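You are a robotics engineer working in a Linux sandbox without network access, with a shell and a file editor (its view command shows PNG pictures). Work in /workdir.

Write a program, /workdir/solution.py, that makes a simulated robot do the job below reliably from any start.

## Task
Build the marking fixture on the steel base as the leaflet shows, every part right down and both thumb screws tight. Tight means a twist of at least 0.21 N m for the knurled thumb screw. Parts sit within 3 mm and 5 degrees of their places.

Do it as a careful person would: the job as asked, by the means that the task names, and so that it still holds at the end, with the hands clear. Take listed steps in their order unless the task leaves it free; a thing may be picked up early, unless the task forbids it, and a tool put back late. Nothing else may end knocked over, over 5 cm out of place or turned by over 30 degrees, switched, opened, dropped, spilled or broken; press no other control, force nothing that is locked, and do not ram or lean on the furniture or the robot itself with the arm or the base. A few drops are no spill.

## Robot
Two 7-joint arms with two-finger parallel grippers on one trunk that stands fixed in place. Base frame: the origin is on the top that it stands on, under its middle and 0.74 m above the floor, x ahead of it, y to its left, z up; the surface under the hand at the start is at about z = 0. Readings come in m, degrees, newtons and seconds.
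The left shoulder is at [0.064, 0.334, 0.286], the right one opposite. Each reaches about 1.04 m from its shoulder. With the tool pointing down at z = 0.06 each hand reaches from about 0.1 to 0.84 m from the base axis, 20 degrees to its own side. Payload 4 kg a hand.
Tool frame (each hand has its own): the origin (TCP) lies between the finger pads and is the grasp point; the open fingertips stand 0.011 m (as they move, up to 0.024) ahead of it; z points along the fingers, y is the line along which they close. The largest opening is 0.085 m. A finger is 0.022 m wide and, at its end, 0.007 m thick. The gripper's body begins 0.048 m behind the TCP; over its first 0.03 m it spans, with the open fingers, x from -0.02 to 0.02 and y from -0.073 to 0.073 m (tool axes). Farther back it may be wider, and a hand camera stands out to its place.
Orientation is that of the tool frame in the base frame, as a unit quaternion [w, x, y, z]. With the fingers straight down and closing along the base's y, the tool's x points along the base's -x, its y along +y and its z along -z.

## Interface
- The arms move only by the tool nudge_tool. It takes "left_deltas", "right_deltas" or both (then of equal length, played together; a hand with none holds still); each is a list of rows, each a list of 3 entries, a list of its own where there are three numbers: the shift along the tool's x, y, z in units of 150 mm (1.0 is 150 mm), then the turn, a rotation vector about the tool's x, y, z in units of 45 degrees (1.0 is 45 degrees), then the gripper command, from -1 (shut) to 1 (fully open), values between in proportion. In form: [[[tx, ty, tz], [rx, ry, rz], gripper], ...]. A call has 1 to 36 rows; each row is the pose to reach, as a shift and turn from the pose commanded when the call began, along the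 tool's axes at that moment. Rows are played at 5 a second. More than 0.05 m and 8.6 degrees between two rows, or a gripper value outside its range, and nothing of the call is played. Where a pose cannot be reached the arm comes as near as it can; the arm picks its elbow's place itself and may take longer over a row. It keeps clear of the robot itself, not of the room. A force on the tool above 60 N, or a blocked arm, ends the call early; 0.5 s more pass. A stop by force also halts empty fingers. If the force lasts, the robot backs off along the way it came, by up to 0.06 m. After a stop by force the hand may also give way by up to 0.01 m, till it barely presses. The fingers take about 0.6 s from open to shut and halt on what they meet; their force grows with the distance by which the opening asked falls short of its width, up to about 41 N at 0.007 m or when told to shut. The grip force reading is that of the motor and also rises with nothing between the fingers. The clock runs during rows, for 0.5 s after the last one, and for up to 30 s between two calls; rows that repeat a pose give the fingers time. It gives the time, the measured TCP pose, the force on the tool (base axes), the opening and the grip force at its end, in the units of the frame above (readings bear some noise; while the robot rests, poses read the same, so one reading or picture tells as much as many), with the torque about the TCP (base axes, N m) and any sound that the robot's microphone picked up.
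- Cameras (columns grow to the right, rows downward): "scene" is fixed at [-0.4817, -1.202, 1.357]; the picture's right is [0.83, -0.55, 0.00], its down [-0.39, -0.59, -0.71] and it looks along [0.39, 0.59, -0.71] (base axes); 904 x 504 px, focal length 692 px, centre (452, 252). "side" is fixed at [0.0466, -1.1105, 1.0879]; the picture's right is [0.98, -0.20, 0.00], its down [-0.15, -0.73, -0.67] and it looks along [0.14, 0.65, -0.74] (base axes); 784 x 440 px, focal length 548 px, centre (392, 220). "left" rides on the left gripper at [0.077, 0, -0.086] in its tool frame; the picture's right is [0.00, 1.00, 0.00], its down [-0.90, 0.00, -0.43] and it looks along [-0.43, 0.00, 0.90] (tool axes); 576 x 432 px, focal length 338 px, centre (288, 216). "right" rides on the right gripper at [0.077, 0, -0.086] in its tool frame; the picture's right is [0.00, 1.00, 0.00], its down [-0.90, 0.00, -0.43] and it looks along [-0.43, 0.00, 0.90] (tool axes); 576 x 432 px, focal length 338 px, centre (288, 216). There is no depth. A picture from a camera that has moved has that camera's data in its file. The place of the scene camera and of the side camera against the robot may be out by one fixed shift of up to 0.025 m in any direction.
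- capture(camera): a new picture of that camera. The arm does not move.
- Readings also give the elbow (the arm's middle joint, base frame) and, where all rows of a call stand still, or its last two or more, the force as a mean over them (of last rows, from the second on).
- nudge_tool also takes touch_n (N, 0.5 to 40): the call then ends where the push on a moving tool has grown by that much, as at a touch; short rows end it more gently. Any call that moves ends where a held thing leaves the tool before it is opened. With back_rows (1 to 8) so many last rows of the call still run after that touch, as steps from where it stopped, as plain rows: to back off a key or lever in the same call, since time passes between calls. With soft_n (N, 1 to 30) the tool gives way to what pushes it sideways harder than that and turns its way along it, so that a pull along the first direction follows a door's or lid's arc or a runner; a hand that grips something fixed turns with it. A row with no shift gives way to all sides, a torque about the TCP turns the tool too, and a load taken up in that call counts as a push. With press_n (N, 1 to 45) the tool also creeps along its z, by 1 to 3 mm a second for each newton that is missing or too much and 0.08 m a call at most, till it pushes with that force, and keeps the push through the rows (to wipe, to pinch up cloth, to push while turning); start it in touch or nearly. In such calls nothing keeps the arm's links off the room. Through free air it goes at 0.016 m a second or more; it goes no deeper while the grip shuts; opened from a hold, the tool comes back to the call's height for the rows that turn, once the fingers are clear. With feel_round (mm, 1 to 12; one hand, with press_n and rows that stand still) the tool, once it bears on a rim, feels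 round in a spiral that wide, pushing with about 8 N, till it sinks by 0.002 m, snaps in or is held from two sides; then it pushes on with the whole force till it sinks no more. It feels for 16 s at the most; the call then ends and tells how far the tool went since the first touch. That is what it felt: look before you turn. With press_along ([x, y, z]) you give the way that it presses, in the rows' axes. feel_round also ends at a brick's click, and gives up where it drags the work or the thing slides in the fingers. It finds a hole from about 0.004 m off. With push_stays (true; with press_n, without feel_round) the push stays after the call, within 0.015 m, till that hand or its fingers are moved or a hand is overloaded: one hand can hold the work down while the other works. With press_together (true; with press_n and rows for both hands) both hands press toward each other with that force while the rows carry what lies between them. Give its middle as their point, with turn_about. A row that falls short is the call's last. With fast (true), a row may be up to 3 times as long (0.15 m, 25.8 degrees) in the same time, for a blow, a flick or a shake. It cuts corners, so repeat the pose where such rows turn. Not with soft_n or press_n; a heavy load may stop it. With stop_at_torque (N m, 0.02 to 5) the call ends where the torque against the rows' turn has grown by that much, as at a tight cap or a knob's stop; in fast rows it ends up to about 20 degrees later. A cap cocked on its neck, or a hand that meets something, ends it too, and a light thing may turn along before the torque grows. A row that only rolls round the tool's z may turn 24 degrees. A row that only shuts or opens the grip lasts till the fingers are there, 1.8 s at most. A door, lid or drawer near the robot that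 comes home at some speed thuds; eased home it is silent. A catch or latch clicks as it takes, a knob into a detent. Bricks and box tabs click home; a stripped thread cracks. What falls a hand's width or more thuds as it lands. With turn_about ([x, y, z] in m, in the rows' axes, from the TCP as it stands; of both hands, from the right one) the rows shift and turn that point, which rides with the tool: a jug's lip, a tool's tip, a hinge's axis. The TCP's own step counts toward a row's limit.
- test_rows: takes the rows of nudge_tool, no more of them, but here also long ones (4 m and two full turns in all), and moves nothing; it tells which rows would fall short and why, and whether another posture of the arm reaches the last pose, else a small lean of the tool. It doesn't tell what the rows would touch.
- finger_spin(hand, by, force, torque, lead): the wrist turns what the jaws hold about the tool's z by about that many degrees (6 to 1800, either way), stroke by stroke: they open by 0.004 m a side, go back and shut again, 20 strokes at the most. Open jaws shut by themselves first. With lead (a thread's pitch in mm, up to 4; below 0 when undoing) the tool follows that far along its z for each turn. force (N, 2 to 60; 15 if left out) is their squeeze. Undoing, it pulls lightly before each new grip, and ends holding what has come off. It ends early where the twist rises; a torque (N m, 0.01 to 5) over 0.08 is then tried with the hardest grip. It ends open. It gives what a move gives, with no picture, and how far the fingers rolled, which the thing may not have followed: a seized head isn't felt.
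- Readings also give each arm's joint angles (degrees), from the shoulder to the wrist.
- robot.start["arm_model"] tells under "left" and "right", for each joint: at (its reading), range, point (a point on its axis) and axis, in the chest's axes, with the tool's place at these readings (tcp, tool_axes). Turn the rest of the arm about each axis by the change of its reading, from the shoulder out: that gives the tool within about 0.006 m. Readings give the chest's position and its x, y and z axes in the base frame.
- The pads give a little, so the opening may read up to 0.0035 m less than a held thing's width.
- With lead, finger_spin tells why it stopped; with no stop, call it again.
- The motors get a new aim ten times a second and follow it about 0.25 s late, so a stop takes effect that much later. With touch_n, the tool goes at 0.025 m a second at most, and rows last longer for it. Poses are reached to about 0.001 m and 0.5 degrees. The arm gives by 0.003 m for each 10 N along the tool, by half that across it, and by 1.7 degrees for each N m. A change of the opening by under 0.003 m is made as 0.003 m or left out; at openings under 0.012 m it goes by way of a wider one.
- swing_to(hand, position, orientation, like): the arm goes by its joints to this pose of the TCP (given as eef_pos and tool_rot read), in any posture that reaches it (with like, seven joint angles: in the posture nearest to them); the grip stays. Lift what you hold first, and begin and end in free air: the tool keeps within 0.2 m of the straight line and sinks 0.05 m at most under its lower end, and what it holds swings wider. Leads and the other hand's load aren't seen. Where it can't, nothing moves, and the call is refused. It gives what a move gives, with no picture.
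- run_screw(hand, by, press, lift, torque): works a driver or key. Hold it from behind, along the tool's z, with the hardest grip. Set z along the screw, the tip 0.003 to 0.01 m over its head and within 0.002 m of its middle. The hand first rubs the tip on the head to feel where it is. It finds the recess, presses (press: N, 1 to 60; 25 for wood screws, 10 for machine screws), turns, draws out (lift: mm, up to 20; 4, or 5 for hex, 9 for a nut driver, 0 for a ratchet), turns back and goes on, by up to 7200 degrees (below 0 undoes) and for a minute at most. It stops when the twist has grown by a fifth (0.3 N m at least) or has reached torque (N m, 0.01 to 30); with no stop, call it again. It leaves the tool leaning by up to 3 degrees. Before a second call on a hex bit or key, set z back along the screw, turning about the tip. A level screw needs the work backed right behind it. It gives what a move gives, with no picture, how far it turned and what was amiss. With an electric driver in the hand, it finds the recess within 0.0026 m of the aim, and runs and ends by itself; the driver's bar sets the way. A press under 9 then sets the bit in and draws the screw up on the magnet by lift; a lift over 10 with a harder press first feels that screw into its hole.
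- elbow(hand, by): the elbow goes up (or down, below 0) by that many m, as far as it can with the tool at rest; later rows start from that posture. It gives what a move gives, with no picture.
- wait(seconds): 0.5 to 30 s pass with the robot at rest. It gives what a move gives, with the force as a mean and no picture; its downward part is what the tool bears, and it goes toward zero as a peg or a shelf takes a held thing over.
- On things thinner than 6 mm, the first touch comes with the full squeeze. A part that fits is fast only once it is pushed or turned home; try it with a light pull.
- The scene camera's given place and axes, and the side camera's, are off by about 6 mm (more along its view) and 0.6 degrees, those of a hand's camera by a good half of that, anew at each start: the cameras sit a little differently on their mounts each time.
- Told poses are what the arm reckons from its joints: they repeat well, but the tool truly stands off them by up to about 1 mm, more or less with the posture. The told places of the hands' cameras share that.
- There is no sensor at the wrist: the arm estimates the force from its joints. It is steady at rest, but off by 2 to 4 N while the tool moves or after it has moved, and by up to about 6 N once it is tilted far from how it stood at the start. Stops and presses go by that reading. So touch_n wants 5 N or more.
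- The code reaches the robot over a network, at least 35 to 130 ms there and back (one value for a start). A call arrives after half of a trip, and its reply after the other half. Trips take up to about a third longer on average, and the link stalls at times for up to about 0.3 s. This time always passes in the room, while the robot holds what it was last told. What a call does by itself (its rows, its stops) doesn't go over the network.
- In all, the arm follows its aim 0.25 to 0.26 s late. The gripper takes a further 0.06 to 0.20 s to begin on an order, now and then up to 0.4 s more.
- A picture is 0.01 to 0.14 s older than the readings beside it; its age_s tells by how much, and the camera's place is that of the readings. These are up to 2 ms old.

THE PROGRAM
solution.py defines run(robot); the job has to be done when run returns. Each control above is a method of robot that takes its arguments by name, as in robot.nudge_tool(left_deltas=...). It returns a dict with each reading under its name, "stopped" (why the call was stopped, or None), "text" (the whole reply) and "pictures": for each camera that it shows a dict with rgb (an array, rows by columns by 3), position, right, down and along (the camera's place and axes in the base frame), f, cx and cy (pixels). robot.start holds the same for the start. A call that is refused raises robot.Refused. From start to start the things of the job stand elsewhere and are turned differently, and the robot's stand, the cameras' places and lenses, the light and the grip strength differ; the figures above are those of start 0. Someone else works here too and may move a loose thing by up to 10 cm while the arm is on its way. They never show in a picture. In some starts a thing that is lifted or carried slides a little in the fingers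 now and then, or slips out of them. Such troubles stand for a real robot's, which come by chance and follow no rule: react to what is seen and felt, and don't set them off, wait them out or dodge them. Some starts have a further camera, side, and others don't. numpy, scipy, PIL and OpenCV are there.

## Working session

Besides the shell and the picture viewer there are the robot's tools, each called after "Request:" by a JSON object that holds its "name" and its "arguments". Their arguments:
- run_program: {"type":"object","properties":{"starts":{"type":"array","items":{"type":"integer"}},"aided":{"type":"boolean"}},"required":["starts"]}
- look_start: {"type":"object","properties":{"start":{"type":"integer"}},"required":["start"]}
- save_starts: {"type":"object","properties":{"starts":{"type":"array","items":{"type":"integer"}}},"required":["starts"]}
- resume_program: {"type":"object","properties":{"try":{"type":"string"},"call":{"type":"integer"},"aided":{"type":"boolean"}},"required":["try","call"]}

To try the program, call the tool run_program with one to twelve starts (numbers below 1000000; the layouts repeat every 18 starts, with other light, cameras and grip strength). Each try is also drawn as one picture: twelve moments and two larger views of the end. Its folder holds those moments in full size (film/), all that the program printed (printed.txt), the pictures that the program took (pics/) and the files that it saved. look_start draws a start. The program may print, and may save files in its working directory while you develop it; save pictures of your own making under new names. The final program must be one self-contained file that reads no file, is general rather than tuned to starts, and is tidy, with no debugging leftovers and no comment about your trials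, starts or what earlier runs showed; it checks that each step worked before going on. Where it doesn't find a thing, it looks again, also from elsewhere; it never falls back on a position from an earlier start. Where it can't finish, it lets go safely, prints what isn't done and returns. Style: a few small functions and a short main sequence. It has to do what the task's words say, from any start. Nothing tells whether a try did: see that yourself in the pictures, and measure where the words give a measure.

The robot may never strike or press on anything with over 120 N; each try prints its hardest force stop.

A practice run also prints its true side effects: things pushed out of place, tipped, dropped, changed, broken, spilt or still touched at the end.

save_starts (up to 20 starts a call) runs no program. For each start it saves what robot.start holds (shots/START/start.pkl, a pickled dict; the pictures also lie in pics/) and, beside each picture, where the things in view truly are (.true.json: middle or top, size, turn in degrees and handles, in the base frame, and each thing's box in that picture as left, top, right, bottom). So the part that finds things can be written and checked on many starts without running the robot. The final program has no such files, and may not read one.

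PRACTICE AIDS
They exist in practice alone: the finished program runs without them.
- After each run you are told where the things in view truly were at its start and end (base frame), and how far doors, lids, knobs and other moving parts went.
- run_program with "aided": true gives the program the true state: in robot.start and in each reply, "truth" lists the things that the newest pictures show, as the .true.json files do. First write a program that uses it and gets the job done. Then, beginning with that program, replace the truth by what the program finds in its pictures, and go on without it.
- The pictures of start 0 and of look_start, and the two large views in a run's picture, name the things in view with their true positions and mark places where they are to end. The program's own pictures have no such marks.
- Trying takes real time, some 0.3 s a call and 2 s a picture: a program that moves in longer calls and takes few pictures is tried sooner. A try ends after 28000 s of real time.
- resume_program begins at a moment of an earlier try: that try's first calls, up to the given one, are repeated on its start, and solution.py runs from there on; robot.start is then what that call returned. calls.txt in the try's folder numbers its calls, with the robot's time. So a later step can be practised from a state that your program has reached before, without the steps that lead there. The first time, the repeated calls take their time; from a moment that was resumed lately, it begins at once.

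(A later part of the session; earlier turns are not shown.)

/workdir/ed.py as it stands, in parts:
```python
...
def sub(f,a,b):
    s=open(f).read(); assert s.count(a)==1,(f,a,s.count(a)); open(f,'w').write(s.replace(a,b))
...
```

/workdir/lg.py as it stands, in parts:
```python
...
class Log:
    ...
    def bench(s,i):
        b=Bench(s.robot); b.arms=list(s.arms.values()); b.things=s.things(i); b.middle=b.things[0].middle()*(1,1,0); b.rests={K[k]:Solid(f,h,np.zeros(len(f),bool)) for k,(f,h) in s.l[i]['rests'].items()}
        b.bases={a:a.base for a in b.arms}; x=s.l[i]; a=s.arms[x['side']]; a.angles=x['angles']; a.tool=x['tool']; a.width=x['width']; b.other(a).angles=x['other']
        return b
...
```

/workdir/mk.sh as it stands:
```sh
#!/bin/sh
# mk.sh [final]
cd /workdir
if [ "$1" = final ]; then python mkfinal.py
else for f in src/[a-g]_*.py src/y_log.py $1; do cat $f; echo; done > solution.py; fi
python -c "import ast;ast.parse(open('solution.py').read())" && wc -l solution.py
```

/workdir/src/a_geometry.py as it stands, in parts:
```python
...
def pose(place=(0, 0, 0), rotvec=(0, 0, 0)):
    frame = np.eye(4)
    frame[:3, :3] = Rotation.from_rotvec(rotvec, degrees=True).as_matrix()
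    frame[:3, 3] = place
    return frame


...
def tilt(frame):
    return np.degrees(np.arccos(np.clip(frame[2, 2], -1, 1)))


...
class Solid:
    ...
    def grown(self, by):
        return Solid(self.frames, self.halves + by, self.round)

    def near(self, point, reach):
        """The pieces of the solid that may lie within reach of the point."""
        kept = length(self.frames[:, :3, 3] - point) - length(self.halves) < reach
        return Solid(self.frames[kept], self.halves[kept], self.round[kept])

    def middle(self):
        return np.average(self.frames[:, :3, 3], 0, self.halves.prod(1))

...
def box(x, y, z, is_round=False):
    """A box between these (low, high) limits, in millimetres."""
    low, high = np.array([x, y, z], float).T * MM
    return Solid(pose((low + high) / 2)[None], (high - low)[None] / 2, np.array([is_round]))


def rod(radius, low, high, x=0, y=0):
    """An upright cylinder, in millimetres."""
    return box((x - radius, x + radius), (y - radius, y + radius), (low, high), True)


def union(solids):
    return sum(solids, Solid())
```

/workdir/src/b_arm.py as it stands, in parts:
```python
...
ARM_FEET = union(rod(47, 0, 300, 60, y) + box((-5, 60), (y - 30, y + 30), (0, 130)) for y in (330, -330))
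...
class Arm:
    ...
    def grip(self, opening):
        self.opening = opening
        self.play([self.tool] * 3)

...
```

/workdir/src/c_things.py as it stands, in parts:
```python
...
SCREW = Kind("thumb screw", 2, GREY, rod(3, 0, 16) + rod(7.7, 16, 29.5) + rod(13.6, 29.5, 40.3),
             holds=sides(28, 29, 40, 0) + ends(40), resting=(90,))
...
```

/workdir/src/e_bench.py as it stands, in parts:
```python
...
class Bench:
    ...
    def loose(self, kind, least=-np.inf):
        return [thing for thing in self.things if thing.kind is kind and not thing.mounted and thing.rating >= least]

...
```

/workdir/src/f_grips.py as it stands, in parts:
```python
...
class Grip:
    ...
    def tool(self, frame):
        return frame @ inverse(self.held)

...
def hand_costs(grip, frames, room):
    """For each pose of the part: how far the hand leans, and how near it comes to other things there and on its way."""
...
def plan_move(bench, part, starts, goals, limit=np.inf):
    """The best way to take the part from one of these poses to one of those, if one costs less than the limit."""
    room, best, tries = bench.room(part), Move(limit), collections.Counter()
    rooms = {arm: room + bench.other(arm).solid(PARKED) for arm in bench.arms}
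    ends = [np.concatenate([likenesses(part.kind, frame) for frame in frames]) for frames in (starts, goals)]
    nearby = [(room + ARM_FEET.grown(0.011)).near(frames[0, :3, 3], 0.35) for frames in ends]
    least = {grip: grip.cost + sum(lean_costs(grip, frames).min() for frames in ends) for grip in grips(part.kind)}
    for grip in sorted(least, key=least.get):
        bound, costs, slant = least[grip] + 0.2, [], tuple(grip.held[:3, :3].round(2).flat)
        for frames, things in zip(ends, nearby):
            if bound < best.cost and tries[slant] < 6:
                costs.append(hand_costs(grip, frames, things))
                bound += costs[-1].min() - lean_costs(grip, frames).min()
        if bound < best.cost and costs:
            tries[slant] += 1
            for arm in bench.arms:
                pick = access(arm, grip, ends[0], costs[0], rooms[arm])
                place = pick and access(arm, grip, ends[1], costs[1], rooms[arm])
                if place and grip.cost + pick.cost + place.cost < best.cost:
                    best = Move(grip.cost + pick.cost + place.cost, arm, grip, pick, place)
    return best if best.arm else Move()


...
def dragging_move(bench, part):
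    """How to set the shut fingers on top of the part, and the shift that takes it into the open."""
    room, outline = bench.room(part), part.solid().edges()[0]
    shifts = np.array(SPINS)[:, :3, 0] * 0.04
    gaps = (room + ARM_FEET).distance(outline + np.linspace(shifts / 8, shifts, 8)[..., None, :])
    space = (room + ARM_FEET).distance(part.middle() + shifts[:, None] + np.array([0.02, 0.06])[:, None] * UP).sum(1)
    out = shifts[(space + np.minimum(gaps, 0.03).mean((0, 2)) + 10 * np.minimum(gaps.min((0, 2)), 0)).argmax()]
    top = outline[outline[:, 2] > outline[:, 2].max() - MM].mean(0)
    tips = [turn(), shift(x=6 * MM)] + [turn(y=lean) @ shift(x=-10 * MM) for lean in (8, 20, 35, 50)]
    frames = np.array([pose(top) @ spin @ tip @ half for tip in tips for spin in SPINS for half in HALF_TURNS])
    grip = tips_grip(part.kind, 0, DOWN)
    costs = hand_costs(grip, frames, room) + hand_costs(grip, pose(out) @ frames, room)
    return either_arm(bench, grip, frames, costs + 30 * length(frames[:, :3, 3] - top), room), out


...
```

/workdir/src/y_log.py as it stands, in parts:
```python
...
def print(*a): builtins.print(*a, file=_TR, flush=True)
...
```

```bash
cd /workdir && cat src/a_geometry.py src/b_arm.py
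```

```text
"""Builds the marking fixture on the steel base, in the order of the leaflet.

The hand cameras find every thing by matching its known shape. Each part is taken with a grip that
leaves the hand room both where it lies and where it goes, felt into its place, and checked there.
Lengths are in metres (shapes in millimetres), angles in degrees, poses are 4 x 4 matrices.
"""
import collections
import contextlib
import functools
import itertools
from dataclasses import dataclass, field

import cv2
import numpy as np
from scipy.sparse.csgraph import dijkstra
from scipy.spatial.transform import Rotation

MM = 0.001
UP = np.array([0.0, 0.0, 1.0])
CHANCE = np.random.default_rng(0)
BOX_LINES = np.array([[np.roll((0, a, b), k), np.roll((1, 0, 0), k)]
                      for k in range(3) for a in (1, -1) for b in (1, -1)])
RIM_LINES = np.array([[(np.cos(a), np.sin(a), z), (-0.13 * np.sin(a), 0.13 * np.cos(a), 0)]
                      for a in np.arange(24) * np.pi / 12 for z in (1, -1)])


class Trouble(Exception):
    """A step did not work."""


class Lost(Trouble):
    """A thing is nowhere to be seen."""


# ---------------------------------------------------------------- poses and solids

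def pose(place=(0, 0, 0), rotvec=(0, 0, 0)):
    frame = np.eye(4)
    frame[:3, :3] = Rotation.from_rotvec(rotvec, degrees=True).as_matrix()
    frame[:3, 3] = place
    return frame


def shift(x=0.0, y=0.0, z=0.0):
    return pose((x, y, z))


def turn(x=0.0, y=0.0, z=0.0):
    return pose(rotvec=(x, y, z))


def rotvec(frame):
    return Rotation.from_matrix(frame[..., :3, :3]).as_rotvec(degrees=True)


def apply(frame, points):
    return points @ np.swapaxes(frame[..., :3, :3], -1, -2) + frame[..., None, :3, 3]


def inverse(frame):
    return np.linalg.inv(frame)


def length(vectors):
    return np.linalg.norm(vectors, axis=-1)


def unit(vectors):
    return vectors / (length(vectors)[..., None] + 1e-12)


def tilt(frame):
    return np.degrees(np.arccos(np.clip(frame[2, 2], -1, 1)))


def turned_about(point, rotation):
    """The motion that turns a thing about this point."""
    return pose(point, rotation) @ pose(-np.asarray(point))


@dataclass
class Solid:
    """A union of boxes and cylinders: their frames, their half sizes and which of them are round."""
    frames: np.ndarray = field(default_factory=lambda: np.zeros((0, 4, 4)))
    halves: np.ndarray = field(default_factory=lambda: np.zeros((0, 3)))
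    round: np.ndarray = field(default_factory=lambda: np.zeros(0, bool))

    def __add__(self, other):
        return Solid(*(np.concatenate(pair) for pair in zip(vars(self).values(), vars(other).values())))

    def at(self, frame):
        return Solid(frame @ self.frames, self.halves, self.round)

    def grown(self, by):
        return Solid(self.frames, self.halves + by, self.round)

    def near(self, point, reach):
        """The pieces of the solid that may lie within reach of the point."""
        kept = length(self.frames[:, :3, 3] - point) - length(self.halves) < reach
        return Solid(self.frames[kept], self.halves[kept], self.round[kept])

    def middle(self):
        return np.average(self.frames[:, :3, 3], 0, self.halves.prod(1))

    def distance(self, points):
        """How far each point lies outside the solid (below 0: inside)."""
        nearest = np.full(points.shape[:-1], np.inf)
        for frame, half, is_round in zip(self.frames, self.halves, self.round):
            x, y, z = np.moveaxis(abs((points - frame[:3, 3]) @ frame[:3, :3]), -1, 0)
            over = np.array([np.hypot(x, y) - half[0], z - half[2]] if is_round else
                            [x - half[0], y - half[1], z - half[2]])
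            outside = np.sqrt((np.maximum(over, 0) ** 2).sum(0))
            nearest = np.minimum(nearest, outside + np.minimum(over.max(0), 0))
        return nearest

    def hides(self, eye, points, grow=-0.3 * MM):
        """Whether the solid stands between the eye and each point."""
        back, half = inverse(self.frames), self.halves[..., None] + grow
        start = apply(back, eye[None]).swapaxes(1, 2)
        way = back[:, :3, :3] @ (points - eye).T + 1e-12
        near, far = -start / way - half / abs(way), -start / way + half / abs(way)
        start, way, radius = start[self.round, :2], way[self.round, :2], half[self.round, 0]
        a, b = (way ** 2).sum(1), (way * start).sum(1)
        square = b * b - a * ((start ** 2).sum(1) - radius ** 2)
        root = np.sign(square) * np.sqrt(abs(square))
        near[self.round, :2], far[self.round, :2] = ((-b - root) / a)[:, None], ((-b + root) / a)[:, None]
        return (np.maximum(near.max(1), 0) < np.minimum(far.min(1), 1)).any(0)

    def lines(self, eye):
        """The solid's edges and outlines as seen from the eye: their middles, and the ways from there to their ends."""
        lines = []
        for frame, half, is_round in zip(self.frames, self.halves, self.round):
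            unit_lines = BOX_LINES
            if is_round:
                x, y, _ = (eye - frame[:3, 3]) @ frame[:3, :3]
                sides = np.arctan2(y, x) + np.arccos(min(1, half[0] / np.hypot(x, y))) * np.array([1, -1])
                unit_lines = np.vstack([RIM_LINES, [[(np.cos(a), np.sin(a), 0), UP] for a in sides]])
            unit_lines = unit_lines[(unit_lines[:, 0, half == 0] >= 0).all(1)]
            lines.append(unit_lines * half @ frame[:3, :3].T + [frame[:3, 3], (0, 0, 0)])
        return np.concatenate(lines).swapaxes(0, 1)

    def edges(self, eye=np.ones(3)):
        """Points along these lines, and the way that the line runs at each."""
        middles, ways = self.lines(eye)
        counts = np.minimum(np.ceil(length(ways) / (1.5 * MM)), 14).astype(int)
        which = np.repeat(np.arange(len(counts)), counts)
        shares = 1 - (2 * (np.cumsum(counts)[which] - np.arange(len(which))) - 1) / counts[which]
        return middles[which] + 0.9 * shares[:, None] * ways[which], unit(ways[which])

    def lowest(self):
        """The height of the solid's lowest point."""
        x, y, z = (abs(self.frames[:, 2, :3]) * self.halves).T
        return (self.frames[:, 2, 3] - z - np.where(self.round, np.hypot(x, y), x + y)).min()


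def box(x, y, z, is_round=False):
    """A box between these (low, high) limits, in millimetres."""
    low, high = np.array([x, y, z], float).T * MM
    return Solid(pose((low + high) / 2)[None], (high - low)[None] / 2, np.array([is_round]))


def rod(radius, low, high, x=0, y=0):
    """An upright cylinder, in millimetres."""
    return box((x - radius, x + radius), (y - radius, y + radius), (low, high), True)


def union(solids):
    return sum(solids, Solid())


# ---------------------------------------------------------------- the robot

OPEN = 0.085
CLUTTER = 0.095                      # nothing loose on the bench stands higher
MARGINS = (0.02, 0.02, 0.025, 0.02)  # the room that a way should leave: see Arm.gaps
DOWN = turn(y=180)
PARKED = np.array([0.0, -30, 0, 55, 0, 95, 0])
LINK_RADII = MM * np.array(6 * [60] + [66, 72] + [72, 64, 56, 50, 50, 50, 56] + [56, 50, 45, 45])
CAMERA = pose((0.077, 0, -0.0865), (-20.0, -20.0, 88.37))
MAST = (rod(47, 0, 58) + rod(36, 58, 85) + box((-120, 74), (-31, 31), (82, 108))
        + rod(20, 0, 800).at(pose((0, 0, 0.09), (0, -16, 0))))
ARM_FEET = union(rod(47, 0, 300, 60, y) + box((-5, 60), (y - 30, y + 30), (0, 130)) for y in (330, -330))


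def fingertip(opening):
    """How far the fingertips stand ahead of the TCP at this opening."""
    return np.sqrt(0.0572 ** 2 - (opening / 2 - 0.005) ** 2) - 0.033


@functools.cache
def hand_balls(opening):
    """The hand as balls in the tool frame: rows of x, y, z and radius."""
    side, tip = opening / 2 / MM, fingertip(opening) / MM
    finger = [(x, side + y, tip - z, 0) for x in (-11, -5.5, 0, 5.5, 11)
              for y, z in ((0, 0), (3.5, 0), (7, 0), (0, 7), (13, 7), (0, 14), (13, 14), (0, 22), (14, 22))]
    knuckle, joint = np.array([0, 58, -62 - 0.3 * side, 12]), np.array([0, side + 21, tip - 47, 12])
    links = [*np.linspace(joint, knuckle, 4), (0, side + 8, tip - 32, 7), (0, side + 7, tip - 47, 11),
             (0, side / 2 + 10, tip - 65, 12), (0, 12, -62, 13), (0, 32, -80, 13)]
    finger += [np.add(ball, (x, 0, 0, 0)) for ball in links for x in (-7, 7)]
    half = finger + [(62, 28, -160, 22), (-42, 6, -100, 17), (-42, 6, -115, 17)]
    body = [(82, 0, -102, 22), (55, 0, -118, 12), (62, 0, -160, 22)] + [(0, 0, -z, 41) for z in range(125, 260, 25)]
    return np.vstack([half, np.multiply(half, (1, -1, 1, 1)), body]) * MM


def clearance(balls, frames, solid):
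    """The least gap between the solid and these balls, for each frame that they are put in."""
    return (solid.distance(apply(frames, balls[:, :3])) - balls[:, 3]).min(-1)


class Arm:
    """One arm: its kinematics, its readings and its commands."""

    def __init__(self, robot, side):
        model, chest = robot.start["arm_model"][side], np.array(robot.start["chest position"])
        self.robot, self.side, self.sign = robot, side, 1 if side == "left" else -1
        self.known_angles, self.limits = np.array(model["at"]), np.array(model["range"])
        self.pivots, self.axes = np.array(model["point"]) + chest, unit(np.array(model["axis"]))
        self.known_tool = pose(model["tcp"] + chest, rotvec(np.array(model["tool_axes"]).T))
        self.opening, self.load, self.dead_ends = OPEN, None, np.zeros((0, 7))
        self.mount_error, self.bench_tint = np.zeros(6), np.array([-0.265, -0.16, 4.9])
        self.read(robot.start)

    def read(self, reply):
        w, *xyz = reply[self.side + "_tool_rot"]
        self.tool = pose(reply[self.side + "_eef_pos"], Rotation.from_quat([*xyz, w]).as_rotvec(degrees=True))
        self.angles = np.array(reply[self.side + "_joint angles"])
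        self.force = np.array(reply[self.side + "_contact_force"])  # DEV
        self.width = reply[self.side + "_width"]
        return reply

    def call(self, control, **arguments):
        try:
            return self.read(control(**arguments))
        except self.robot.Refused as refusal:
            raise Trouble(str(refusal))

    def chain(self, angles):
        """For rows of joint angles: the tool's poses, and each joint's place and axis."""
        frames, pivots, axes = np.tile(np.eye(4), (len(angles), 1, 1)), [], []
        for pivot, axis, change in zip(self.pivots, self.axes, (angles - self.known_angles).T):
            pivots.append(frames[:, :3, :3] @ pivot + frames[:, :3, 3])
            axes.append(frames[:, :3, :3] @ axis)
            step = np.tile(np.eye(4), (len(angles), 1, 1))
            step[:, :3, :3] = Rotation.from_rotvec(change[:, None] * axis, degrees=True).as_matrix()
            step[:, :3, 3] = pivot - step[:, :3, :3] @ pivot
            frames = frames @ step
        return frames @ self.known_tool, np.stack(pivots, 1), np.stack(axes, 1)

    def solve(self, goals, angles, rounds=25):
        """Joint angles near the given ones that reach the goals, and whether they do within the limits."""
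        for _ in range(rounds):
            tools, pivots, axes = self.chain(angles)
            miss = np.hstack([goals[:, :3, 3] - tools[:, :3, 3], 0.3 * np.radians(rotvec(goals @ inverse(tools)))])
            slope = np.concatenate([np.cross(axes, tools[:, None, :3, 3] - pivots), 0.3 * axes], 2)
            normal = slope.swapaxes(1, 2) @ slope + 1e-4 * np.eye(6)
            step = np.degrees(slope @ np.linalg.solve(normal, miss[..., None]))[..., 0]
            angles = angles + step / np.maximum(1, abs(step).max(1, keepdims=True) / 25)
        return angles, length(miss) < MM

    def slack(self, angles):
        return np.minimum(angles - self.limits[:, 0], self.limits[:, 1] - angles).min(-1)

    def shun(self, angles):
        """Remembers a posture that turned out to be of no use."""
        self.dead_ends = np.vstack([self.dead_ends, angles])

    def postures(self, goals):
        """Several postures for each goal: which goal each is for, and its joint angles."""
        upright = self.chain(np.zeros((1, 7)))[2][0, :, 2]
        wrists = (goals @ shift(z=-0.31))[:, :3, 3] - self.pivots[0]
        seeds = [((heading - swivel) * upright[0], 25, swivel * upright[2], 100, 0, 55, 0)
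                 for heading in np.degrees(np.arctan2(wrists[:, 1], wrists[:, 0])) for swivel in (-70, -35, 0, 35, 70)]
        which = np.repeat(np.arange(len(goals)), 5)
        angles, reached = self.solve(goals[which], np.reshape(seeds, (-1, 7)))
        angles = (angles + 180) % 360 - 180
        x, y, _ = self.chain(angles)[1][:, 3].T
        behind_mast = (x < -0.12) & (self.sign * y < 0.15)
        good = reached & (self.slack(angles) > 3) & ~behind_mast
        return which[good], angles[good]

    def links(self, angles):
        """For rows of joint angles: the middles of balls from the shoulder to the wrist, and the tool's poses."""
        tools, pivots, _ = self.chain(angles)
        runs = [np.linspace(pivots[:, a], pivots[:, b], n, axis=1) for a, b, n in ((1, 3, 8), (3, 5, 7), (5, 6, 4))]
        return np.concatenate(runs, 1), tools

    def balls(self):
        """The arm and its hand as they stand, as balls."""
        (middles,), _ = self.links(self.angles[None])
        hand = hand_balls(self.width)
        return np.vstack([np.c_[middles, LINK_RADII], np.c_[apply(self.tool, hand[:, :3]), hand[:, 3]]])

    def solid(self, angles):
        """The arm in this posture, as something to keep clear of."""
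        (middles,), (tool,) = self.links(angles[None])
        load = self.load.kind.solid.at(self.load.held) if self.load else Solid()
        links = union(rod(r, -r, r).at(pose(middle)) for middle, r in zip(middles, LINK_RADII / MM))
        return (box((-60, 102), (-78, 78), (-180, 25)) + load).at(tool) + links

    def gaps(self, angles, room, balls):
        """For rows of joint angles: the gaps of upper arm, forearm and hand, and their height over the clutter."""
        middles, tools = self.links(angles)
        spots = apply(tools, balls[:, :3])
        links = room.distance(middles) - LINK_RADII
        wrist = (ARM_FEET.distance(middles[:, 9:]) - LINK_RADII[9:]).min(1)
        own = (length(spots[:, ::3, None] - middles[:, None, :8]) - LINK_RADII[:8] - balls[::3, None, 3]).min((1, 2))
        hand = ((room + ARM_FEET).distance(spots) - balls[:, 3]).min(1)
        lowest = np.c_[middles[..., 2] - LINK_RADII, spots[..., 2] - balls[:, 3]].min(1)
        return np.c_[links[:, :9].min(1), np.c_[links[:, 9:], wrist, own].min(1), hand, lowest - CLUTTER]

    def play(self, goals, **options):
        """Plays these tool poses as rows."""
        steps = inverse(self.tool) @ np.array(goals)
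        grip = float(np.clip(2 * self.opening / OPEN - 1, -1, 1))
        rows = [[(step[:3, 3] / 0.15).tolist(), (rotvec(step) / 45).tolist(), grip] for step in steps]
        return self.call(self.robot.nudge_tool, **{self.side + "_deltas": rows}, **options)

    def line(self, goal, stride=0.03, **options):
        """Moves the tool straight to the goal."""
        step = inverse(self.tool) @ goal
        count = int(min(36, 1 + max(length(step[:3, 3]) / stride, length(rotvec(step)) / 7)))
        shares = np.arange(1, count + 1) / count
        return self.play([self.tool @ pose(step[:3, 3] * s, rotvec(step) * s) for s in shares], **options)

    def grip(self, opening):
        self.opening = opening
        self.play([self.tool] * 3)

    def trace(self, angles):
        """Takes the tool by rows along the curve that it would follow to this posture, as far as it gets."""
        tools = self.chain(np.linspace(self.angles, angles, 400))[0]
        steps = inverse(tools[:-1]) @ tools[1:]
        progress = np.cumsum(np.maximum(length(steps[:, :3, 3]) / 0.03, length(rotvec(steps)) / 6)).astype(int)
        goals = tools[[*np.nonzero(np.diff(progress))[0] + 1, -1]]
        for some in np.array_split(goals, len(goals) // 6 + 1):
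            self.play(some)
            if length((self.tool - some[-1])[:3, 3]) > 0.01:
                return

    def swing(self, angles, may_split=True):
        """Goes by the joints to this posture, by halves or by rows if need be, and tells whether it got there."""
        goal = self.chain(angles[None])[0][0]
        *xyz, w = Rotation.from_matrix(goal[:3, :3]).as_quat().tolist()
        try:
            reply = self.read(self.robot.swing_to(hand=self.side, position=goal[:3, 3].tolist(),
                                                  orientation=[w, *xyz], like=angles.tolist()))
            if reply["stopped"]:
                raise Trouble(reply["stopped"])
        except self.robot.Refused:
            print("   REFUSED", may_split, self.angles.round(), angles.round())  # DEV
            if may_split:
                return self.swing((self.angles + angles) / 2, False) and self.swing(angles, False)
            self.trace(angles)
        if abs(self.angles - angles).max() > 15: print("   POSTURE", self.angles.round(), angles.round())  # DEV
        return abs(self.angles - angles).max() < 15


def detours(arm, ends):
    """Postures to go through between two others: over them, more upright than they are, and at random."""
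    raised = [arm.solve(shift(z=height) @ arm.chain(ends)[0], ends)[0] for height in (0.07, 0.18)]
    upright = [ends * (1, share, 1, 1, 1, 1, 1) for share in (0.6, 0.3, 0)]
    folded = np.where([0, 1, 0, 1, 0, 1, 0], PARKED * (1, 0, 1, 1, 1, 1, 1), ends)
    spread = np.linspace(0.2, 1.5, 150)[:, None] * (25, 15, 25, 15, 25, 20, 30) * CHANCE.normal(size=(150, 7))
    stops = np.vstack([*raised, *upright, folded, CHANCE.permutation(np.linspace(*raised[1], 150)) + spread])
    return stops[arm.slack(stops) > 4]


def route(arm, start, goal, room, balls):
    """Postures that take the arm from one posture to another with room to spare, or None."""
    def are_free(angles):
        return (arm.gaps(angles, room, balls) > wanted).all(1)

    @functools.cache
    def is_clear(first, last):
        span = abs(stops[last] - stops[first]).max()
        return all(are_free(np.linspace(stops[first], stops[last], 2 + int(span / stride))).all() for stride in (6, 1))

    ends = np.array([start, goal])
    wanted = np.minimum(MARGINS, arm.gaps(ends, room, balls).min(0) - 3 * MM)
    stops = detours(arm, ends)
    stops = np.vstack([ends, stops[are_free(stops)]])
    costs = length(stops[:, None] - stops) + 20
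    for _ in range(250):
        path, onward = [0], dijkstra(costs, indices=1, return_predecessors=True)[1]
        while onward[path[-1]] >= 0:
            path.append(onward[path[-1]])
        blocked = next((leg for leg in zip(path, path[1:]) if not is_clear(*leg)), None)
        if blocked is None:
            return stops[path[1:]] if path[1:] else None
        costs[blocked] = costs[blocked[::-1]] = np.inf
    return None


def travel(arm, postures, room, balls, least):
    """Takes the arm to the handiest one of these postures that it finds a way to, and tells whether it did."""
    if not len(postures):
        return False
    gaps = arm.gaps(postures, room, balls)
    costs = length(postures - arm.angles) + 2 * abs(postures[:, 2]) + 4000 * np.maximum(0.05 - gaps.min(1), 0)
    usable = [postures[index] for index in np.argsort(costs) if (gaps[index] > least).all()]
    for posture in (4 * usable)[:4]:
        path = route(arm, arm.angles, posture, room, balls)
        if path is not None and all(arm.swing(stop) for stop in path):
            return True
    if len(postures) == 1: print("   NOWAY", gaps, arm.angles.round(), postures.round())  # DEV
    return False


def aims(eye, target):
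    """Tool poses that put the hand's camera at the eye, looking at the target."""
    along = unit(np.subtract(target, eye))
    lean = unit(np.cross(-UP, along)) * np.degrees(np.arccos(-along[2]))
    return np.array([pose(eye, lean) @ DOWN @ turn(z=roll) @ inverse(CAMERA) for roll in range(0, 360, 15)])
```

View /workdir/v/t.png

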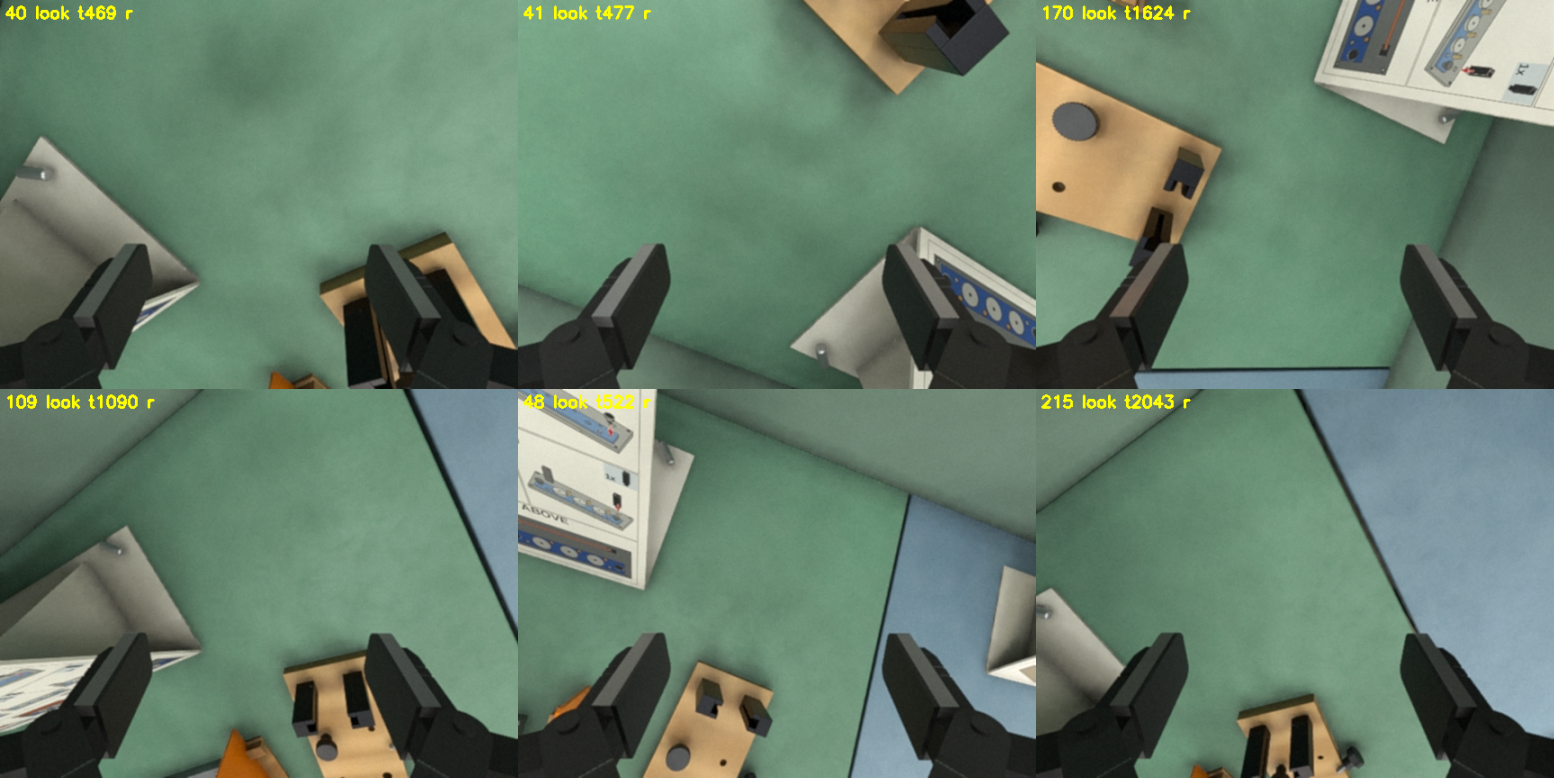

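```bash
cd /workdir && cat t_leafview.py; cat t_foot.py; cat mkr.py; cat lg.py; cat ed.py; cat tq.sh; ls runs | tail -30
```

```text
from lg import *
L=Log('056_start81'); p=np.array([[0.715,-0.286,0.009]]); b=L.bench(60); leaf=b.loose(LEAFLET)[0]; print(apply(inverse(leaf.frame),p))
ids=[]
for i in range(40,len(L.l)):
    try: v=L.view(i)
    except Exception: continue
    if v.sees(p,leaf.solid())[0]: ids.append((length(v.eye-p[0]),i,v.project(p)[0][0].round(),v.eye.round(2)))
for x in sorted(ids,key=lambda x:x[0]): print(x)
L.show([x[1] for x in sorted(ids,key=lambda x:x[0])[:6]],'t',3,0.9)
from lg import *
L=Log('056_start145'); b=L.bench(69); part=b.loose(SCREW)[0]; print(part.middle(),tilt(part.frame))
room=b.room(part); frames=likenesses(SCREW,part.frame)
for grow in (0.011,0.006,0.0):
    near=(room+ARM_FEET.grown(grow)).near(frames[0,:3,3],0.35); ok=[]
    for g in grips(SCREW):
        if lean_costs(g,frames).min()<np.inf:
            c=hand_costs(g,frames,near)
            if c.min()<np.inf: ok.append((g.cost+c.min(),g,c))
    print('grow',grow,len(ok),'of',len(grips(SCREW)))
    for tot,g,c in sorted(ok,key=lambda x:x[0])[:6]:
        t=g.tool(frames[c.argmin()]); a=[access(arm,g,frames,c,room+b.other(arm).solid(PARKED)) for arm in b.arms]
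        print('  ',round(tot,2),g.width,round(g.cost,2),'lean',round(180-tilt(t)),[x and round(x.cost,2) for x in a])
"""mkr.py RUN VIEW snippet.py : dev solution with the bench's state at that view embedded; snippet defines go(bench)"""
import sys,pickle,glob,base64,subprocess
d=glob.glob(f'runs/{sys.argv[1]}*')[0]; l=pickle.load(open(d+'/log.pkl','rb')); i=int(sys.argv[2]); i%=len(l)
st=l[0].get('start') or pickle.load(open(f"data/survey{int(d.split('start')[1])%18}.pkl",'rb'))['start']
last={s:[x for x in l[:i+1] if x['side']==s][-1] for s in('left','right')}
state=dict(model=st['arm_model'],chest=st['chest position'],things=l[i]['things'],rests=l[i]['rests'],mount={s:x['mount'] for s,x in last.items()},base={s:x['base'] for s,x in last.items()})
subprocess.run('./mk.sh')
open('solution.py','a').write(f'''
import base64
_S=pickle.loads(base64.b64decode({base64.b64encode(pickle.dumps(state))!r}))
def _run(robot):
    robot.start.update(robot.wait(seconds=0.5)); robot.start['arm_model']=_S['model']; robot.start['chest position']=_S['chest']
    K={{k.name:k for k in (BASE,)+LARGE+SMALL}}
    b=Bench(robot); b.things=[Thing(K[n],f,r,m) for n,f,r,m in _S['things']]; b.middle=b.things[0].middle()*(1,1,0)
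    b.rests={{K[k]:Solid(f,h,np.zeros(len(f),bool)) for k,(f,h) in _S['rests'].items()}}
    for a in b.arms: a.mount_error=_S['mount'][a.side]; b.bases[a]=_S['base'][a.side]; a.opening=a.width
    go(b)
'''+open(sys.argv[3]).read())
from dv import *
import glob,json,io
from PIL import Image
K={k.name:k for k in (BASE,)+LARGE+SMALL}
NAME={PLATE:'blue nest',SHIELD:'orange',DOWEL:'dowel',SCREW:'knurled',SPIGOT:'round sp',PIN:'brass',POST:'grooved',SCREW_BLOCK:'screw block',SPIGOT_BLOCK:'spigot block',LEAFLET:'fixture'}
def centre(t):
    s=t.kind.solid; lo=(s.frames[:,2,3]-s.halves[:,2]).min(); hi=(s.frames[:,2,3]+s.halves[:,2]).max()
    return (t.frame@[0,0,(lo+hi)/2,1])[:3]
class Log:
    def __init__(s,run):
        s.dir=(glob.glob(f'/workdir/runs/{run}')+glob.glob(f'/workdir/runs/{run}*'))[0]; s.l=pickle.load(open(s.dir+'/log.pkl','rb'))
        s.files=[f for f in sorted(glob.glob(s.dir+'/pics/*.png'),key=lambda f:int(f.split('/')[-1].split('_')[0])) if not f.split('/')[-1].startswith('000')]
        r=R(); r.start=s.l[0].get('start') or pickle.load(open(f"/workdir/data/survey{int(s.dir.split('start')[1])%18}.pkl",'rb'))['start']; s.robot=r
        s.arms={}
        for side in('left','right'):
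            a=s.arms[side]=Arm(r,side); last=[x for x in s.l if x['side']==side][-1]; a.mount_error=last['mount']; a.base=last['base']
    def rgb(s,i):
        f=f'{s.dir}/view{i%len(s.l)}.png'
        return np.array(Image.open(f if glob.glob(f) else s.files[i]).convert('RGB'))
    def view(s,i): x=s.l[i]; return View(dict(x['pic'],rgb=s.rgb(i)),s.arms[x['side']],x['balls'].astype(float))
    def things(s,i): return [Thing(K[n],f,r,m) for n,f,r,m in s.l[i]['things']]
    def bench(s,i):
        b=Bench(s.robot); b.arms=list(s.arms.values()); b.things=s.things(i); b.middle=b.things[0].middle()*(1,1,0); b.rests={K[k]:Solid(f,h,np.zeros(len(f),bool)) for k,(f,h) in s.l[i]['rests'].items()}
        b.bases={a:a.base for a in b.arms}; x=s.l[i]; a=s.arms[x['side']]; a.angles=x['angles']; a.tool=x['tool']; a.width=x['width']; b.other(a).angles=x['other']
        return b
    def show(s,ids,name='t',cols=3,scale=1):
        ims=[]
        for i in ids:
            im=s.rgb(i); cv2.putText(im,f"{i} {s.l[i]['tag'][0]} t{s.l[i]['t']:.0f} {s.l[i]['side'][0]}",(5,20),0,0.6,(255,255,0),2); ims.append(im)
        sheet(ims,name,cols,scale)
    def groups(s,tag='close_up'):
        out=[]
        for i,x in enumerate(s.l):
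            if tag in x['tag']:
                if out and out[-1][-1]==i-1 and len(out[-1])<3: out[-1].append(i)
                else: out.append([i])
        return out
if __name__=='__main__': Log(sys.argv[1]).show(list(map(int,sys.argv[2:])),scale=0.7)
A,B,C,D,E_,F,G,Y=('/workdir/src/'+n+'.py' for n in('a_geometry','b_arm','c_things','d_vision','e_bench','f_grips','g_skills','y_log'))
def sub(f,a,b):
    s=open(f).read(); assert s.count(a)==1,(f,a,s.count(a)); open(f,'w').write(s.replace(a,b))
def between(f,a,b,new):
    s=open(f).read(); i=s.index(a); j=s.index(b,i) if b else len(s); open(f,'w').write(s[:i]+new+s[j:])
#!/bin/sh
# tq.sh RUN [width]: trace without routine lines
sed "s/ cpu[0-9]*//; s/'//g; s/ank and bears.*//" runs/$1/trace.txt | grep -v "SOUND\|STOP.*left the tool\|REFUSED\|POSTURE\|new \[\]$\|spun\|^ cal\|^ done\|^  hover 0\.[5-9]" | cut -c1-${2:-150}
049_start132
049_start133
049_start134
049_start135
049_start136
050_start126
051_start137
051_start138
051_start139
051_start140
051_start141
051_start144
051_start151
051_start155
051_start162
051_start169
051_start180
051_start187
056_start141
056_start145
056_start146
056_start147
056_start148
056_start152
056_start72
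056_start81
056_start900014
056_start900161
056_start900207
056_start900213
```

```bash
cd /workdir && cp -r src old/src_0930 && python - <<'E'
from ed import *
sub(B,"""ARM_FEET = union(rod(47, 0, 300, 60, y) + box((-5, 60), (y - 30, y + 30), (0, 130)) for y in (330, -330))
""","""ARM_FEET = union(rod(47, 0, 300, 60, y) + box((-5, 60), (y - 30, y + 30), (0, 130)) for y in (330, -330))
FEET_ZONE = ARM_FEET.grown(0.011)  # The robot keeps its hands out of here.
""")
sub(F,"(room + ARM_FEET.grown(0.011)).near(","(room + FEET_ZONE).near(")
sub(F,"costs = hand_costs(grip, frames, room) + hand_costs(grip, pose(out) @ frames, room)","costs = sum(hand_costs(grip, each, room + FEET_ZONE) for each in (frames, pose(out) @ frames))")
E
./mk.sh; cat > t_foot2.py <<'E'
from lg import *
L=Log('056_start145'); b=L.bench(69); part=b.loose(SCREW)[0]; print(part.middle(),tilt(part.frame))
for i in range(4):
    try:
        m,out=dragging_move(b,part); t=m.grip.tool(m.pick.frame); print(m.arm.side,round(m.cost,2),t[:3,3].round(3),'lean',round(180-tilt(t)),out.round(3),m.pick.empty.round())
    except Trouble as e: print(e)
E
python t_foot2.py; tail -5 runs/056_start145/calls.txt; cat dv.py | head -30; grep -c "LOST at" runs/0[4-5]*/trace.txt | grep -v ":0"
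```

```text
1803 solution.py
[ 0.1245 -0.3378  0.0101] 179.984543525866
there is no room for the hand at the thumb screw
there is no room for the hand at the thumb screw
there is no room for the hand at the thumb screw
there is no room for the hand at the thumb screw
509 1729.2 s swing_to
510 1730.3 s wait
511 1730.4 s capture
512 1735.4 s swing_to
513 1743.7 s swing_to
"""offline harness"""
import pickle,time,sys
from sheet import sheet
import os
def patched(s):
    for name in os.environ.get('V','').split(','):
        for a,b in (eval(open('/workdir/variants.py').read())[name] if name else []): s=s.replace(a,b)
    return s
for f in ('a_geometry','b_arm','c_things','d_vision','e_bench','f_grips'): exec(compile(patched(open(f'/workdir/src/{f}.py').read()),f,'exec'))
np.set_printoptions(precision=4,suppress=True,linewidth=170)
class R: pass
def balls_of(arm,angles,tool,width):
    m,t=arm.links(angles[None]); r=LINK_RADII; hb=hand_balls(width)
    return np.vstack([np.c_[m[0],r],np.c_[apply(tool if tool is not None else t[0],hb[:,:3]),hb[:,3]]])
def load(L):
    d=pickle.load(open(f'/workdir/data/survey{L}.pkl','rb')); r=R(); r.start=d['start']
    arms={s:Arm(r,s) for s in('left','right')}
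    views=[]
    for v in d['views']:
        a=arms[v['side']]; o=arms['left' if v['side']=='right' else 'right']
        views.append(View(v['pic'],a,np.vstack([balls_of(a,v['angles'],v['tool'],v['width']),balls_of(o,v['other'],None,OPEN)])))
    return arms,views,d['truth']
def draw(view,things,scene=Solid(),k=2,crop=None):
    im=np.clip(view.rgb*(0.6+0.4*(view.telling[STEEL] if isinstance(view.telling,dict) else view.telling)[...,None]/255),0,255).astype('u1'); im=cv2.resize(im,None,fx=k,fy=k,interpolation=cv2.INTER_CUBIC)
    for t in things:
        p,_=(t.kind.solid+t.kind.marks).at(t.frame).edges(view.eye); p=p[view.sees(p,scene+t.solid())]
        for u in view.project(p)[0]: cv2.circle(im,((u+0.5)*k-0.5).round().astype(int).tolist(),1,(255,0,0),-1)
    if crop is not None:
        u,d=view.project(crop[0][None]); r=int(k*view.focal*crop[1]/d[0]); im=cv2.resize(cv2.getRectSubPix(im,(2*r,2*r),tuple(map(float,(u[0]+0.5)*k))),(400,400),interpolation=cv2.INTER_AREA)
    return im
runs/040_start100/trace.txt:2
runs/040_start89/trace.txt:8
runs/040_start91/trace.txt:2
runs/040_start93/trace.txt:1
runs/040_start95/trace.txt:2
runs/040_start97/trace.txt:5
runs/040_start98/trace.txt:1
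runs/040_start99/trace.txt:4
runs/043_start101/trace.txt:9
runs/043_start102/trace.txt:4
runs/043_start103/trace.txt:6
runs/043_start104/trace.txt:8
runs/043_start105/trace.txt:2
runs/043_start106/trace.txt:3
runs/043_start107/trace.txt:4
runs/043_start108/trace.txt:7
runs/043_start109/trace.txt:12
runs/043_start110/trace.txt:6
runs/043_start111/trace.txt:4
runs/043_start112/trace.txt:7
runs/046_start113/trace.txt:1
runs/046_start114/trace.txt:3
runs/046_start115/trace.txt:3
runs/046_start116/trace.txt:3
runs/046_start117/trace.txt:4
runs/046_start118/trace.txt:9
runs/046_start119/trace.txt:3
runs/046_start120/trace.txt:8
runs/046_start121/trace.txt:7
runs/046_start122/trace.txt:11
runs/046_start123/trace.txt:1
runs/046_start124/trace.txt:4
runs/051_start138/trace.txt:2
runs/051_start151/trace.txt:1
runs/051_start169/trace.txt:2
runs/051_start180/trace.txt:2
runs/056_start145/trace.txt:1
runs/056_start147/trace.txt:4
runs/056_start81/trace.txt:2
runs/056_start900014/trace.txt:3
runs/056_start900207/trace.txt:1
```

```bash
cd /workdir && ls runs | tr '\n' ' '; cat src/y_log.py; cat src/z_drop.py
```

```text
002_start6 003_start0 005_start0 006_start0 007_start8 008_start0 008_start8 009_start1 009_start2 009_start3 009_start4 009_start5 009_start6 009_start7 009_start9 010_start10 010_start11 010_start12 010_start13 010_start14 010_start15 010_start16 010_start17 011_start5 012_start5 013_start5 014_start5 015_start5 016_start5 017_start5 018_start0 018_start1 018_start10 018_start11 018_start2 018_start3 018_start4 018_start5 018_start6 018_start7 018_start8 018_start9 019_start0 020_start0 021_start0 021_start14 022_start19 022_start21 022_start22 022_start24 022_start26 022_start27 022_start28 022_start29 022_start30 022_start31 022_start34 022_start35 023_start30 024_start37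 024_start38 024_start39 024_start40 024_start41 024_start42 024_start43 024_start45 024_start46 024_start47 024_start52 024_start53 025_start47 026_start52 026_start54 026_start55 026_start56 026_start57 026_start58 026_start59 026_start60 026_start61 026_start62 026_start63 026_start64 027_start61 028_start61 029_start61 030_start61 031_start61 032_start61 033_start61 034_start61 035_start61 036_start61 037_start61 038_start65 038_start66 038_start67 038_start68 038_start69 038_start70 038_start71 038_start72 038_start73 038_start74 038_start75 038_start76 039_start77 039_start78 039_start79 039_start80 039_start81 039_start82 039_start83 039_start84 039_start85 039_start86 039_start87 039_start88 040_start100 040_start89 040_start90 040_start91 040_start92 040_start93 040_start94 040_start95 040_start96 040_start97 040_start98 040_start99 041_start89 042_start89 043_start101 043_start102 043_start103 043_start104 043_start105 043_start106 043_start107 043_start108 043_start109 043_start110 043_start111 043_start112 044_start106 044_start107 044_start108 045_start106 045_start107 046_start113 046_start114 046_start115 046_start116 046_start117 046_start118 046_start119 046_start120 046_start121 046_start122 046_start123 046_start124 047_start113 048_start113 049_start125 049_start126 049_start127 049_start128 049_start129 049_start130 049_start131 049_start132 049_start133 049_start134 049_start135 049_start136 050_start126 051_start137 051_start138 051_start139 051_start140 051_start141 051_start144 051_start151 051_start155 051_start162 051_start169 051_start180 051_start187 056_start141 056_start145 056_start146 056_start147 056_start148 056_start152 056_start72 056_start81 056_start900014 056_start900161 056_start900207 056_start900213 

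# ---- dev logging
import pickle, time, inspect, builtins, traceback
np.set_printoptions(precision=3, suppress=True, linewidth=200)
_TR = open('trace.txt', 'w')
def print(*a): builtins.print(*a, file=_TR, flush=True)
_FAILS, _NOTES = [], []
_LOG, _T0, _STATE = [], time.process_time(), {'t': 0}
_NAME = {PLATE: 'blue nest', SHIELD: 'orange', DOWEL: 'dowel', SCREW: 'knurled', SPIGOT: 'round sp', PIN: 'brass', POST: 'grooved', SCREW_BLOCK: 'screw block', SPIGOT_BLOCK: 'spigot block', LEAFLET: 'fixture'}
def _centre(t):
    s = t.kind.solid; lo = (s.frames[:, 2, 3] - s.halves[:, 2]).min(); hi = (s.frames[:, 2, 3] + s.halves[:, 2]).max()
    return (t.frame @ [0, 0, (lo + hi) / 2, 1])[:3]
def _things(b): return [(t.kind.name, t.frame, t.rating, t.mounted) for t in b.things]
_read = Arm.read
def read(self, reply):
    _STATE['t'] = reply.get('time_s', 0); _STATE['ff'] = reply.get(self.side + '_finger_force')
    if reply.get('stopped') and 'sank' not in reply['stopped']: print('   STOP', [f.function for f in inspect.stack()[3:5]], reply['stopped'][:130])
    snd = [l for l in reply.get('text', '').split('\n') if 'sound' in l or 'heard' in l or 'thud' in l]
    if snd: print('   SOUND', snd)
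    lean = [l for l in reply.get('text', '').split('\n') if not l.startswith(('left_', 'right_', 'chest', 'time_s', 'stopped', 'stops so far')) and l.strip() and l not in snd]
    for l in lean:
        if 'leant' in l or 'bump' in l or 'struck' in l:
            print('   LEAN', l[:150], [f.function for f in inspect.stack()[2:7]], reply[self.side + '_joint angles']); _NOTES.append('LEAN ' + l[:60])
        if 'first touch' not in l: _STATE.setdefault('lines', collections.Counter())[''.join(c for c in l if not c.isdigit())[:70]] += 1
    if self.side == 'left' and 'wall' in _STATE and 'left_elbow' in reply:
        d = _STATE['wall'] - reply['left_elbow'][1]; _STATE['near'] = min(_STATE.get('near', 1), d)
        if d < 0.084: print('   NEARWALL', round(d * 1000), [f.function for f in inspect.stack()[2:7]])
    return _read(self, reply)
Arm.read = read
def view(self, arm):
    arm.read(self.robot.wait(seconds=0.5)); r = self.robot.capture(camera=arm.side); pic = r["pictures"][arm.side]
    balls = np.vstack([each.balls() for each in self.arms])
    if r.get('truth'): _STATE['truth'] = r['truth']
    if len(_LOG) >= 120 and len(_LOG) < 330: cv2.imwrite(f'view{len(_LOG)}.png', pic['rgb'][..., ::-1])
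    _LOG.append(dict(tag=[f.function for f in inspect.stack()[1:5]], side=arm.side, tool=arm.tool, angles=arm.angles, width=arm.width, t=_STATE['t'], other=self.other(arm).angles,
        pic={k: v for k, v in pic.items() if k != 'rgb'}, balls=balls.astype('f4'), truth=r.get('truth'), things=_things(self), mount=arm.mount_error, base=self.bases.get(arm), rests={k.name: (v.frames, v.halves) for k, v in self.rests.items()}, extra=dict(_STATE.get('extra', {}))))
    if len(_LOG) == 1: _LOG[0]['start'] = {k: v for k, v in self.robot.start.items() if k not in ('pictures', 'text', 'truth')}
    if _STATE['t'] > _LIMIT: raise Lost('dev time limit')
    return View(pic, arm, balls)
Bench.view = view
def _dump(): pickle.dump(_LOG, open('log.pkl', 'wb'))
def _err(t):
    tr = [x for x in _STATE.get('truth', []) if 'centre' in x and x['name'].startswith(_NAME[t.kind])]
    if not tr: return ''
    x = min(tr, key=lambda x: length(_centre(t) - x['centre']))
    return f"err {((_centre(t) - x['centre']) / MM).round(1)} true t{x.get('tilt')} y{x.get('yaw')}"
def _desc(t): return f"{t.kind.name.split()[-1]} {(_centre(t) / MM).round().astype(int)} t{tilt(t.frame):.0f} h{np.degrees(np.arctan2(t.frame[1, 0], t.frame[0, 0])):.0f} r{t.rating:.2f}"
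def _stamp(): return f"[t{_STATE['t']:.0f} v{len(_LOG)} cpu{time.process_time() - _T0:.0f}]"
_update = Bench.update
def update(self, views, expected=None):
    before = {t: t.rating for t in self.things}; _update(self, views, expected)
    new = [_desc(t) for t in self.things if t not in before]; doubt = [_desc(t) for t in before if t.rating < SURE and t.rating != before[t]]
    print(' update', _stamp(), len(views), 'new', new, *(['doubt', doubt] if doubt else []))
Bench.update = update
_examine = Bench.examine
def examine(self, thing):
    if thing.rating < SURE: print(' lead', _desc(thing))
    return _examine(self, thing)
Bench.examine = examine
_cal = Bench.calibrate
def calibrate(self, arm, base):
    r = _cal(self, arm, base); _STATE['wall'] = self.middle[1] + 0.6; print(' cal', _stamp(), arm.side, r, (base.frame[:3, 3] / MM).round(1), (arm.mount_error * 1000).round(1)); return r
Bench.calibrate = calibrate
_choose = choose_move
def choose_move(bench, part, seat):
    print(' part', _desc(part), _err(part)); m, d = _choose(bench, part, seat); g = m.grip
    if not g: _NOTES.append('drag'); return m, d
    _STATE['extra'] = dict(kind=part.kind.name, held=g.held, width=g.width, pick=m.pick.frame, place=m.place.frame)
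    if not d: _NOTES.append('aside ' + part.kind.name.split()[-1])
    print(' move', _stamp(), 'direct' if d else 'ASIDE', f"C{m.cost:.2f} {m.arm.side} g{g.cost:.2f} c{m.pick.cost:.2f}/{m.place.cost:.2f} lean{180 - tilt(g.tool(m.pick.frame)):.0f}/{180 - tilt(g.tool(m.place.frame)):.0f}"); return m, d
_go_over, _swing, _RNG = go_over, Arm.swing, np.random.default_rng()
def go_over(bench, arm, posture):
    load = arm.load
    k = load and load.kind.name.split()[-1]
    drop = load and _RNG.random() < _DROP.get(k, 0) and sum(n.startswith('DROP') for n in _NOTES) < _DROPS and 'DROP ' + k not in _NOTES
    _STATE['kind'] = k
    if drop and _RNG.random() < 0.2: _let_fall(arm); return
    bench.park(bench.other(arm))
    _STATE['throw'] = drop
    try: _go_over(bench, arm, posture)
    finally: drop, _STATE['throw'] = _STATE['throw'], False
    if drop: _let_fall(arm)
def swing(self, angles, may_split=True):
    if _STATE.get('throw') and _RNG.random() < 0.85:
        _STATE['throw'] = False
        f = _RNG.uniform(0.05, 1); far = abs(angles - self.angles).max()
        a, b = (self.angles + (angles - self.angles) * np.clip(f + d / far, 0, 1) for d in (-12, 12))
        _swing(self, a)
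        tools = self.chain(np.linspace(self.angles, b, 8))[0][1:]; g = [-1] * 2 + [min(1, 2 * (self.width + 0.025) / OPEN - 1)] * 5
        steps = inverse(self.tool) @ tools
        try: self.read(self.robot.nudge_tool(**{self.side + "_deltas": [[(s[:3, 3] / 0.15).tolist(), (rotvec(s) / 45).tolist(), k] for s, k in zip(steps, g)]}))
        except self.robot.Refused as e: print('  dev refused', e)
        _let_fall(self); raise Trouble('dev drop')
    return _swing(self, angles, may_split)
Arm.swing = swing
def _let_fall(arm):
    print('  DEV DROP at', arm.tool[:3, 3].round(3)); _NOTES.append('DROP ' + _STATE['kind']); arm.grip(min(OPEN, arm.width + 0.012)); arm.grip(0)
_mount = mount
def mount(bench, step):
    print('STEP', step.kind.name, step.place, _stamp())
    try: p = _mount(bench, step); print(' done', _err(p)); return p
    except Trouble as e:
        print('FAILED', e); _FAILS.append(step.kind.name); raise
    finally: _dump()
_run = run
def run(robot):
    try: _run(robot)
    except Exception: print(traceback.format_exc()); _FAILS.append('CRASH')
    finally: _dump(); print('LINES', _STATE.get('lines')); print('END', _stamp()); builtins.print('END', _stamp(), _FAILS, _NOTES, 'near', round(_STATE.get('near', 1) * 1000))
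_LIMIT, _DROP, _DROPS = 4500, {}, 0
_DROP, _DROPS = dict(dowel=.25, screw=.25, spigot=.15, pin=.15, post=.25, shield=.5, plate=.4), 4
_LIMIT = 6000
_locate = Bench.locate
def locate(self, kind, choice):
    p = _locate(self, kind, choice)
    if kind is POST and 'FLIP' not in _NOTES and _RNG.random() < 0.35: _NOTES.append('FLIP'); p.frame = p.frame @ turn(z=180); print('  DEV FLIP')
    return p
Bench.locate = locate
```

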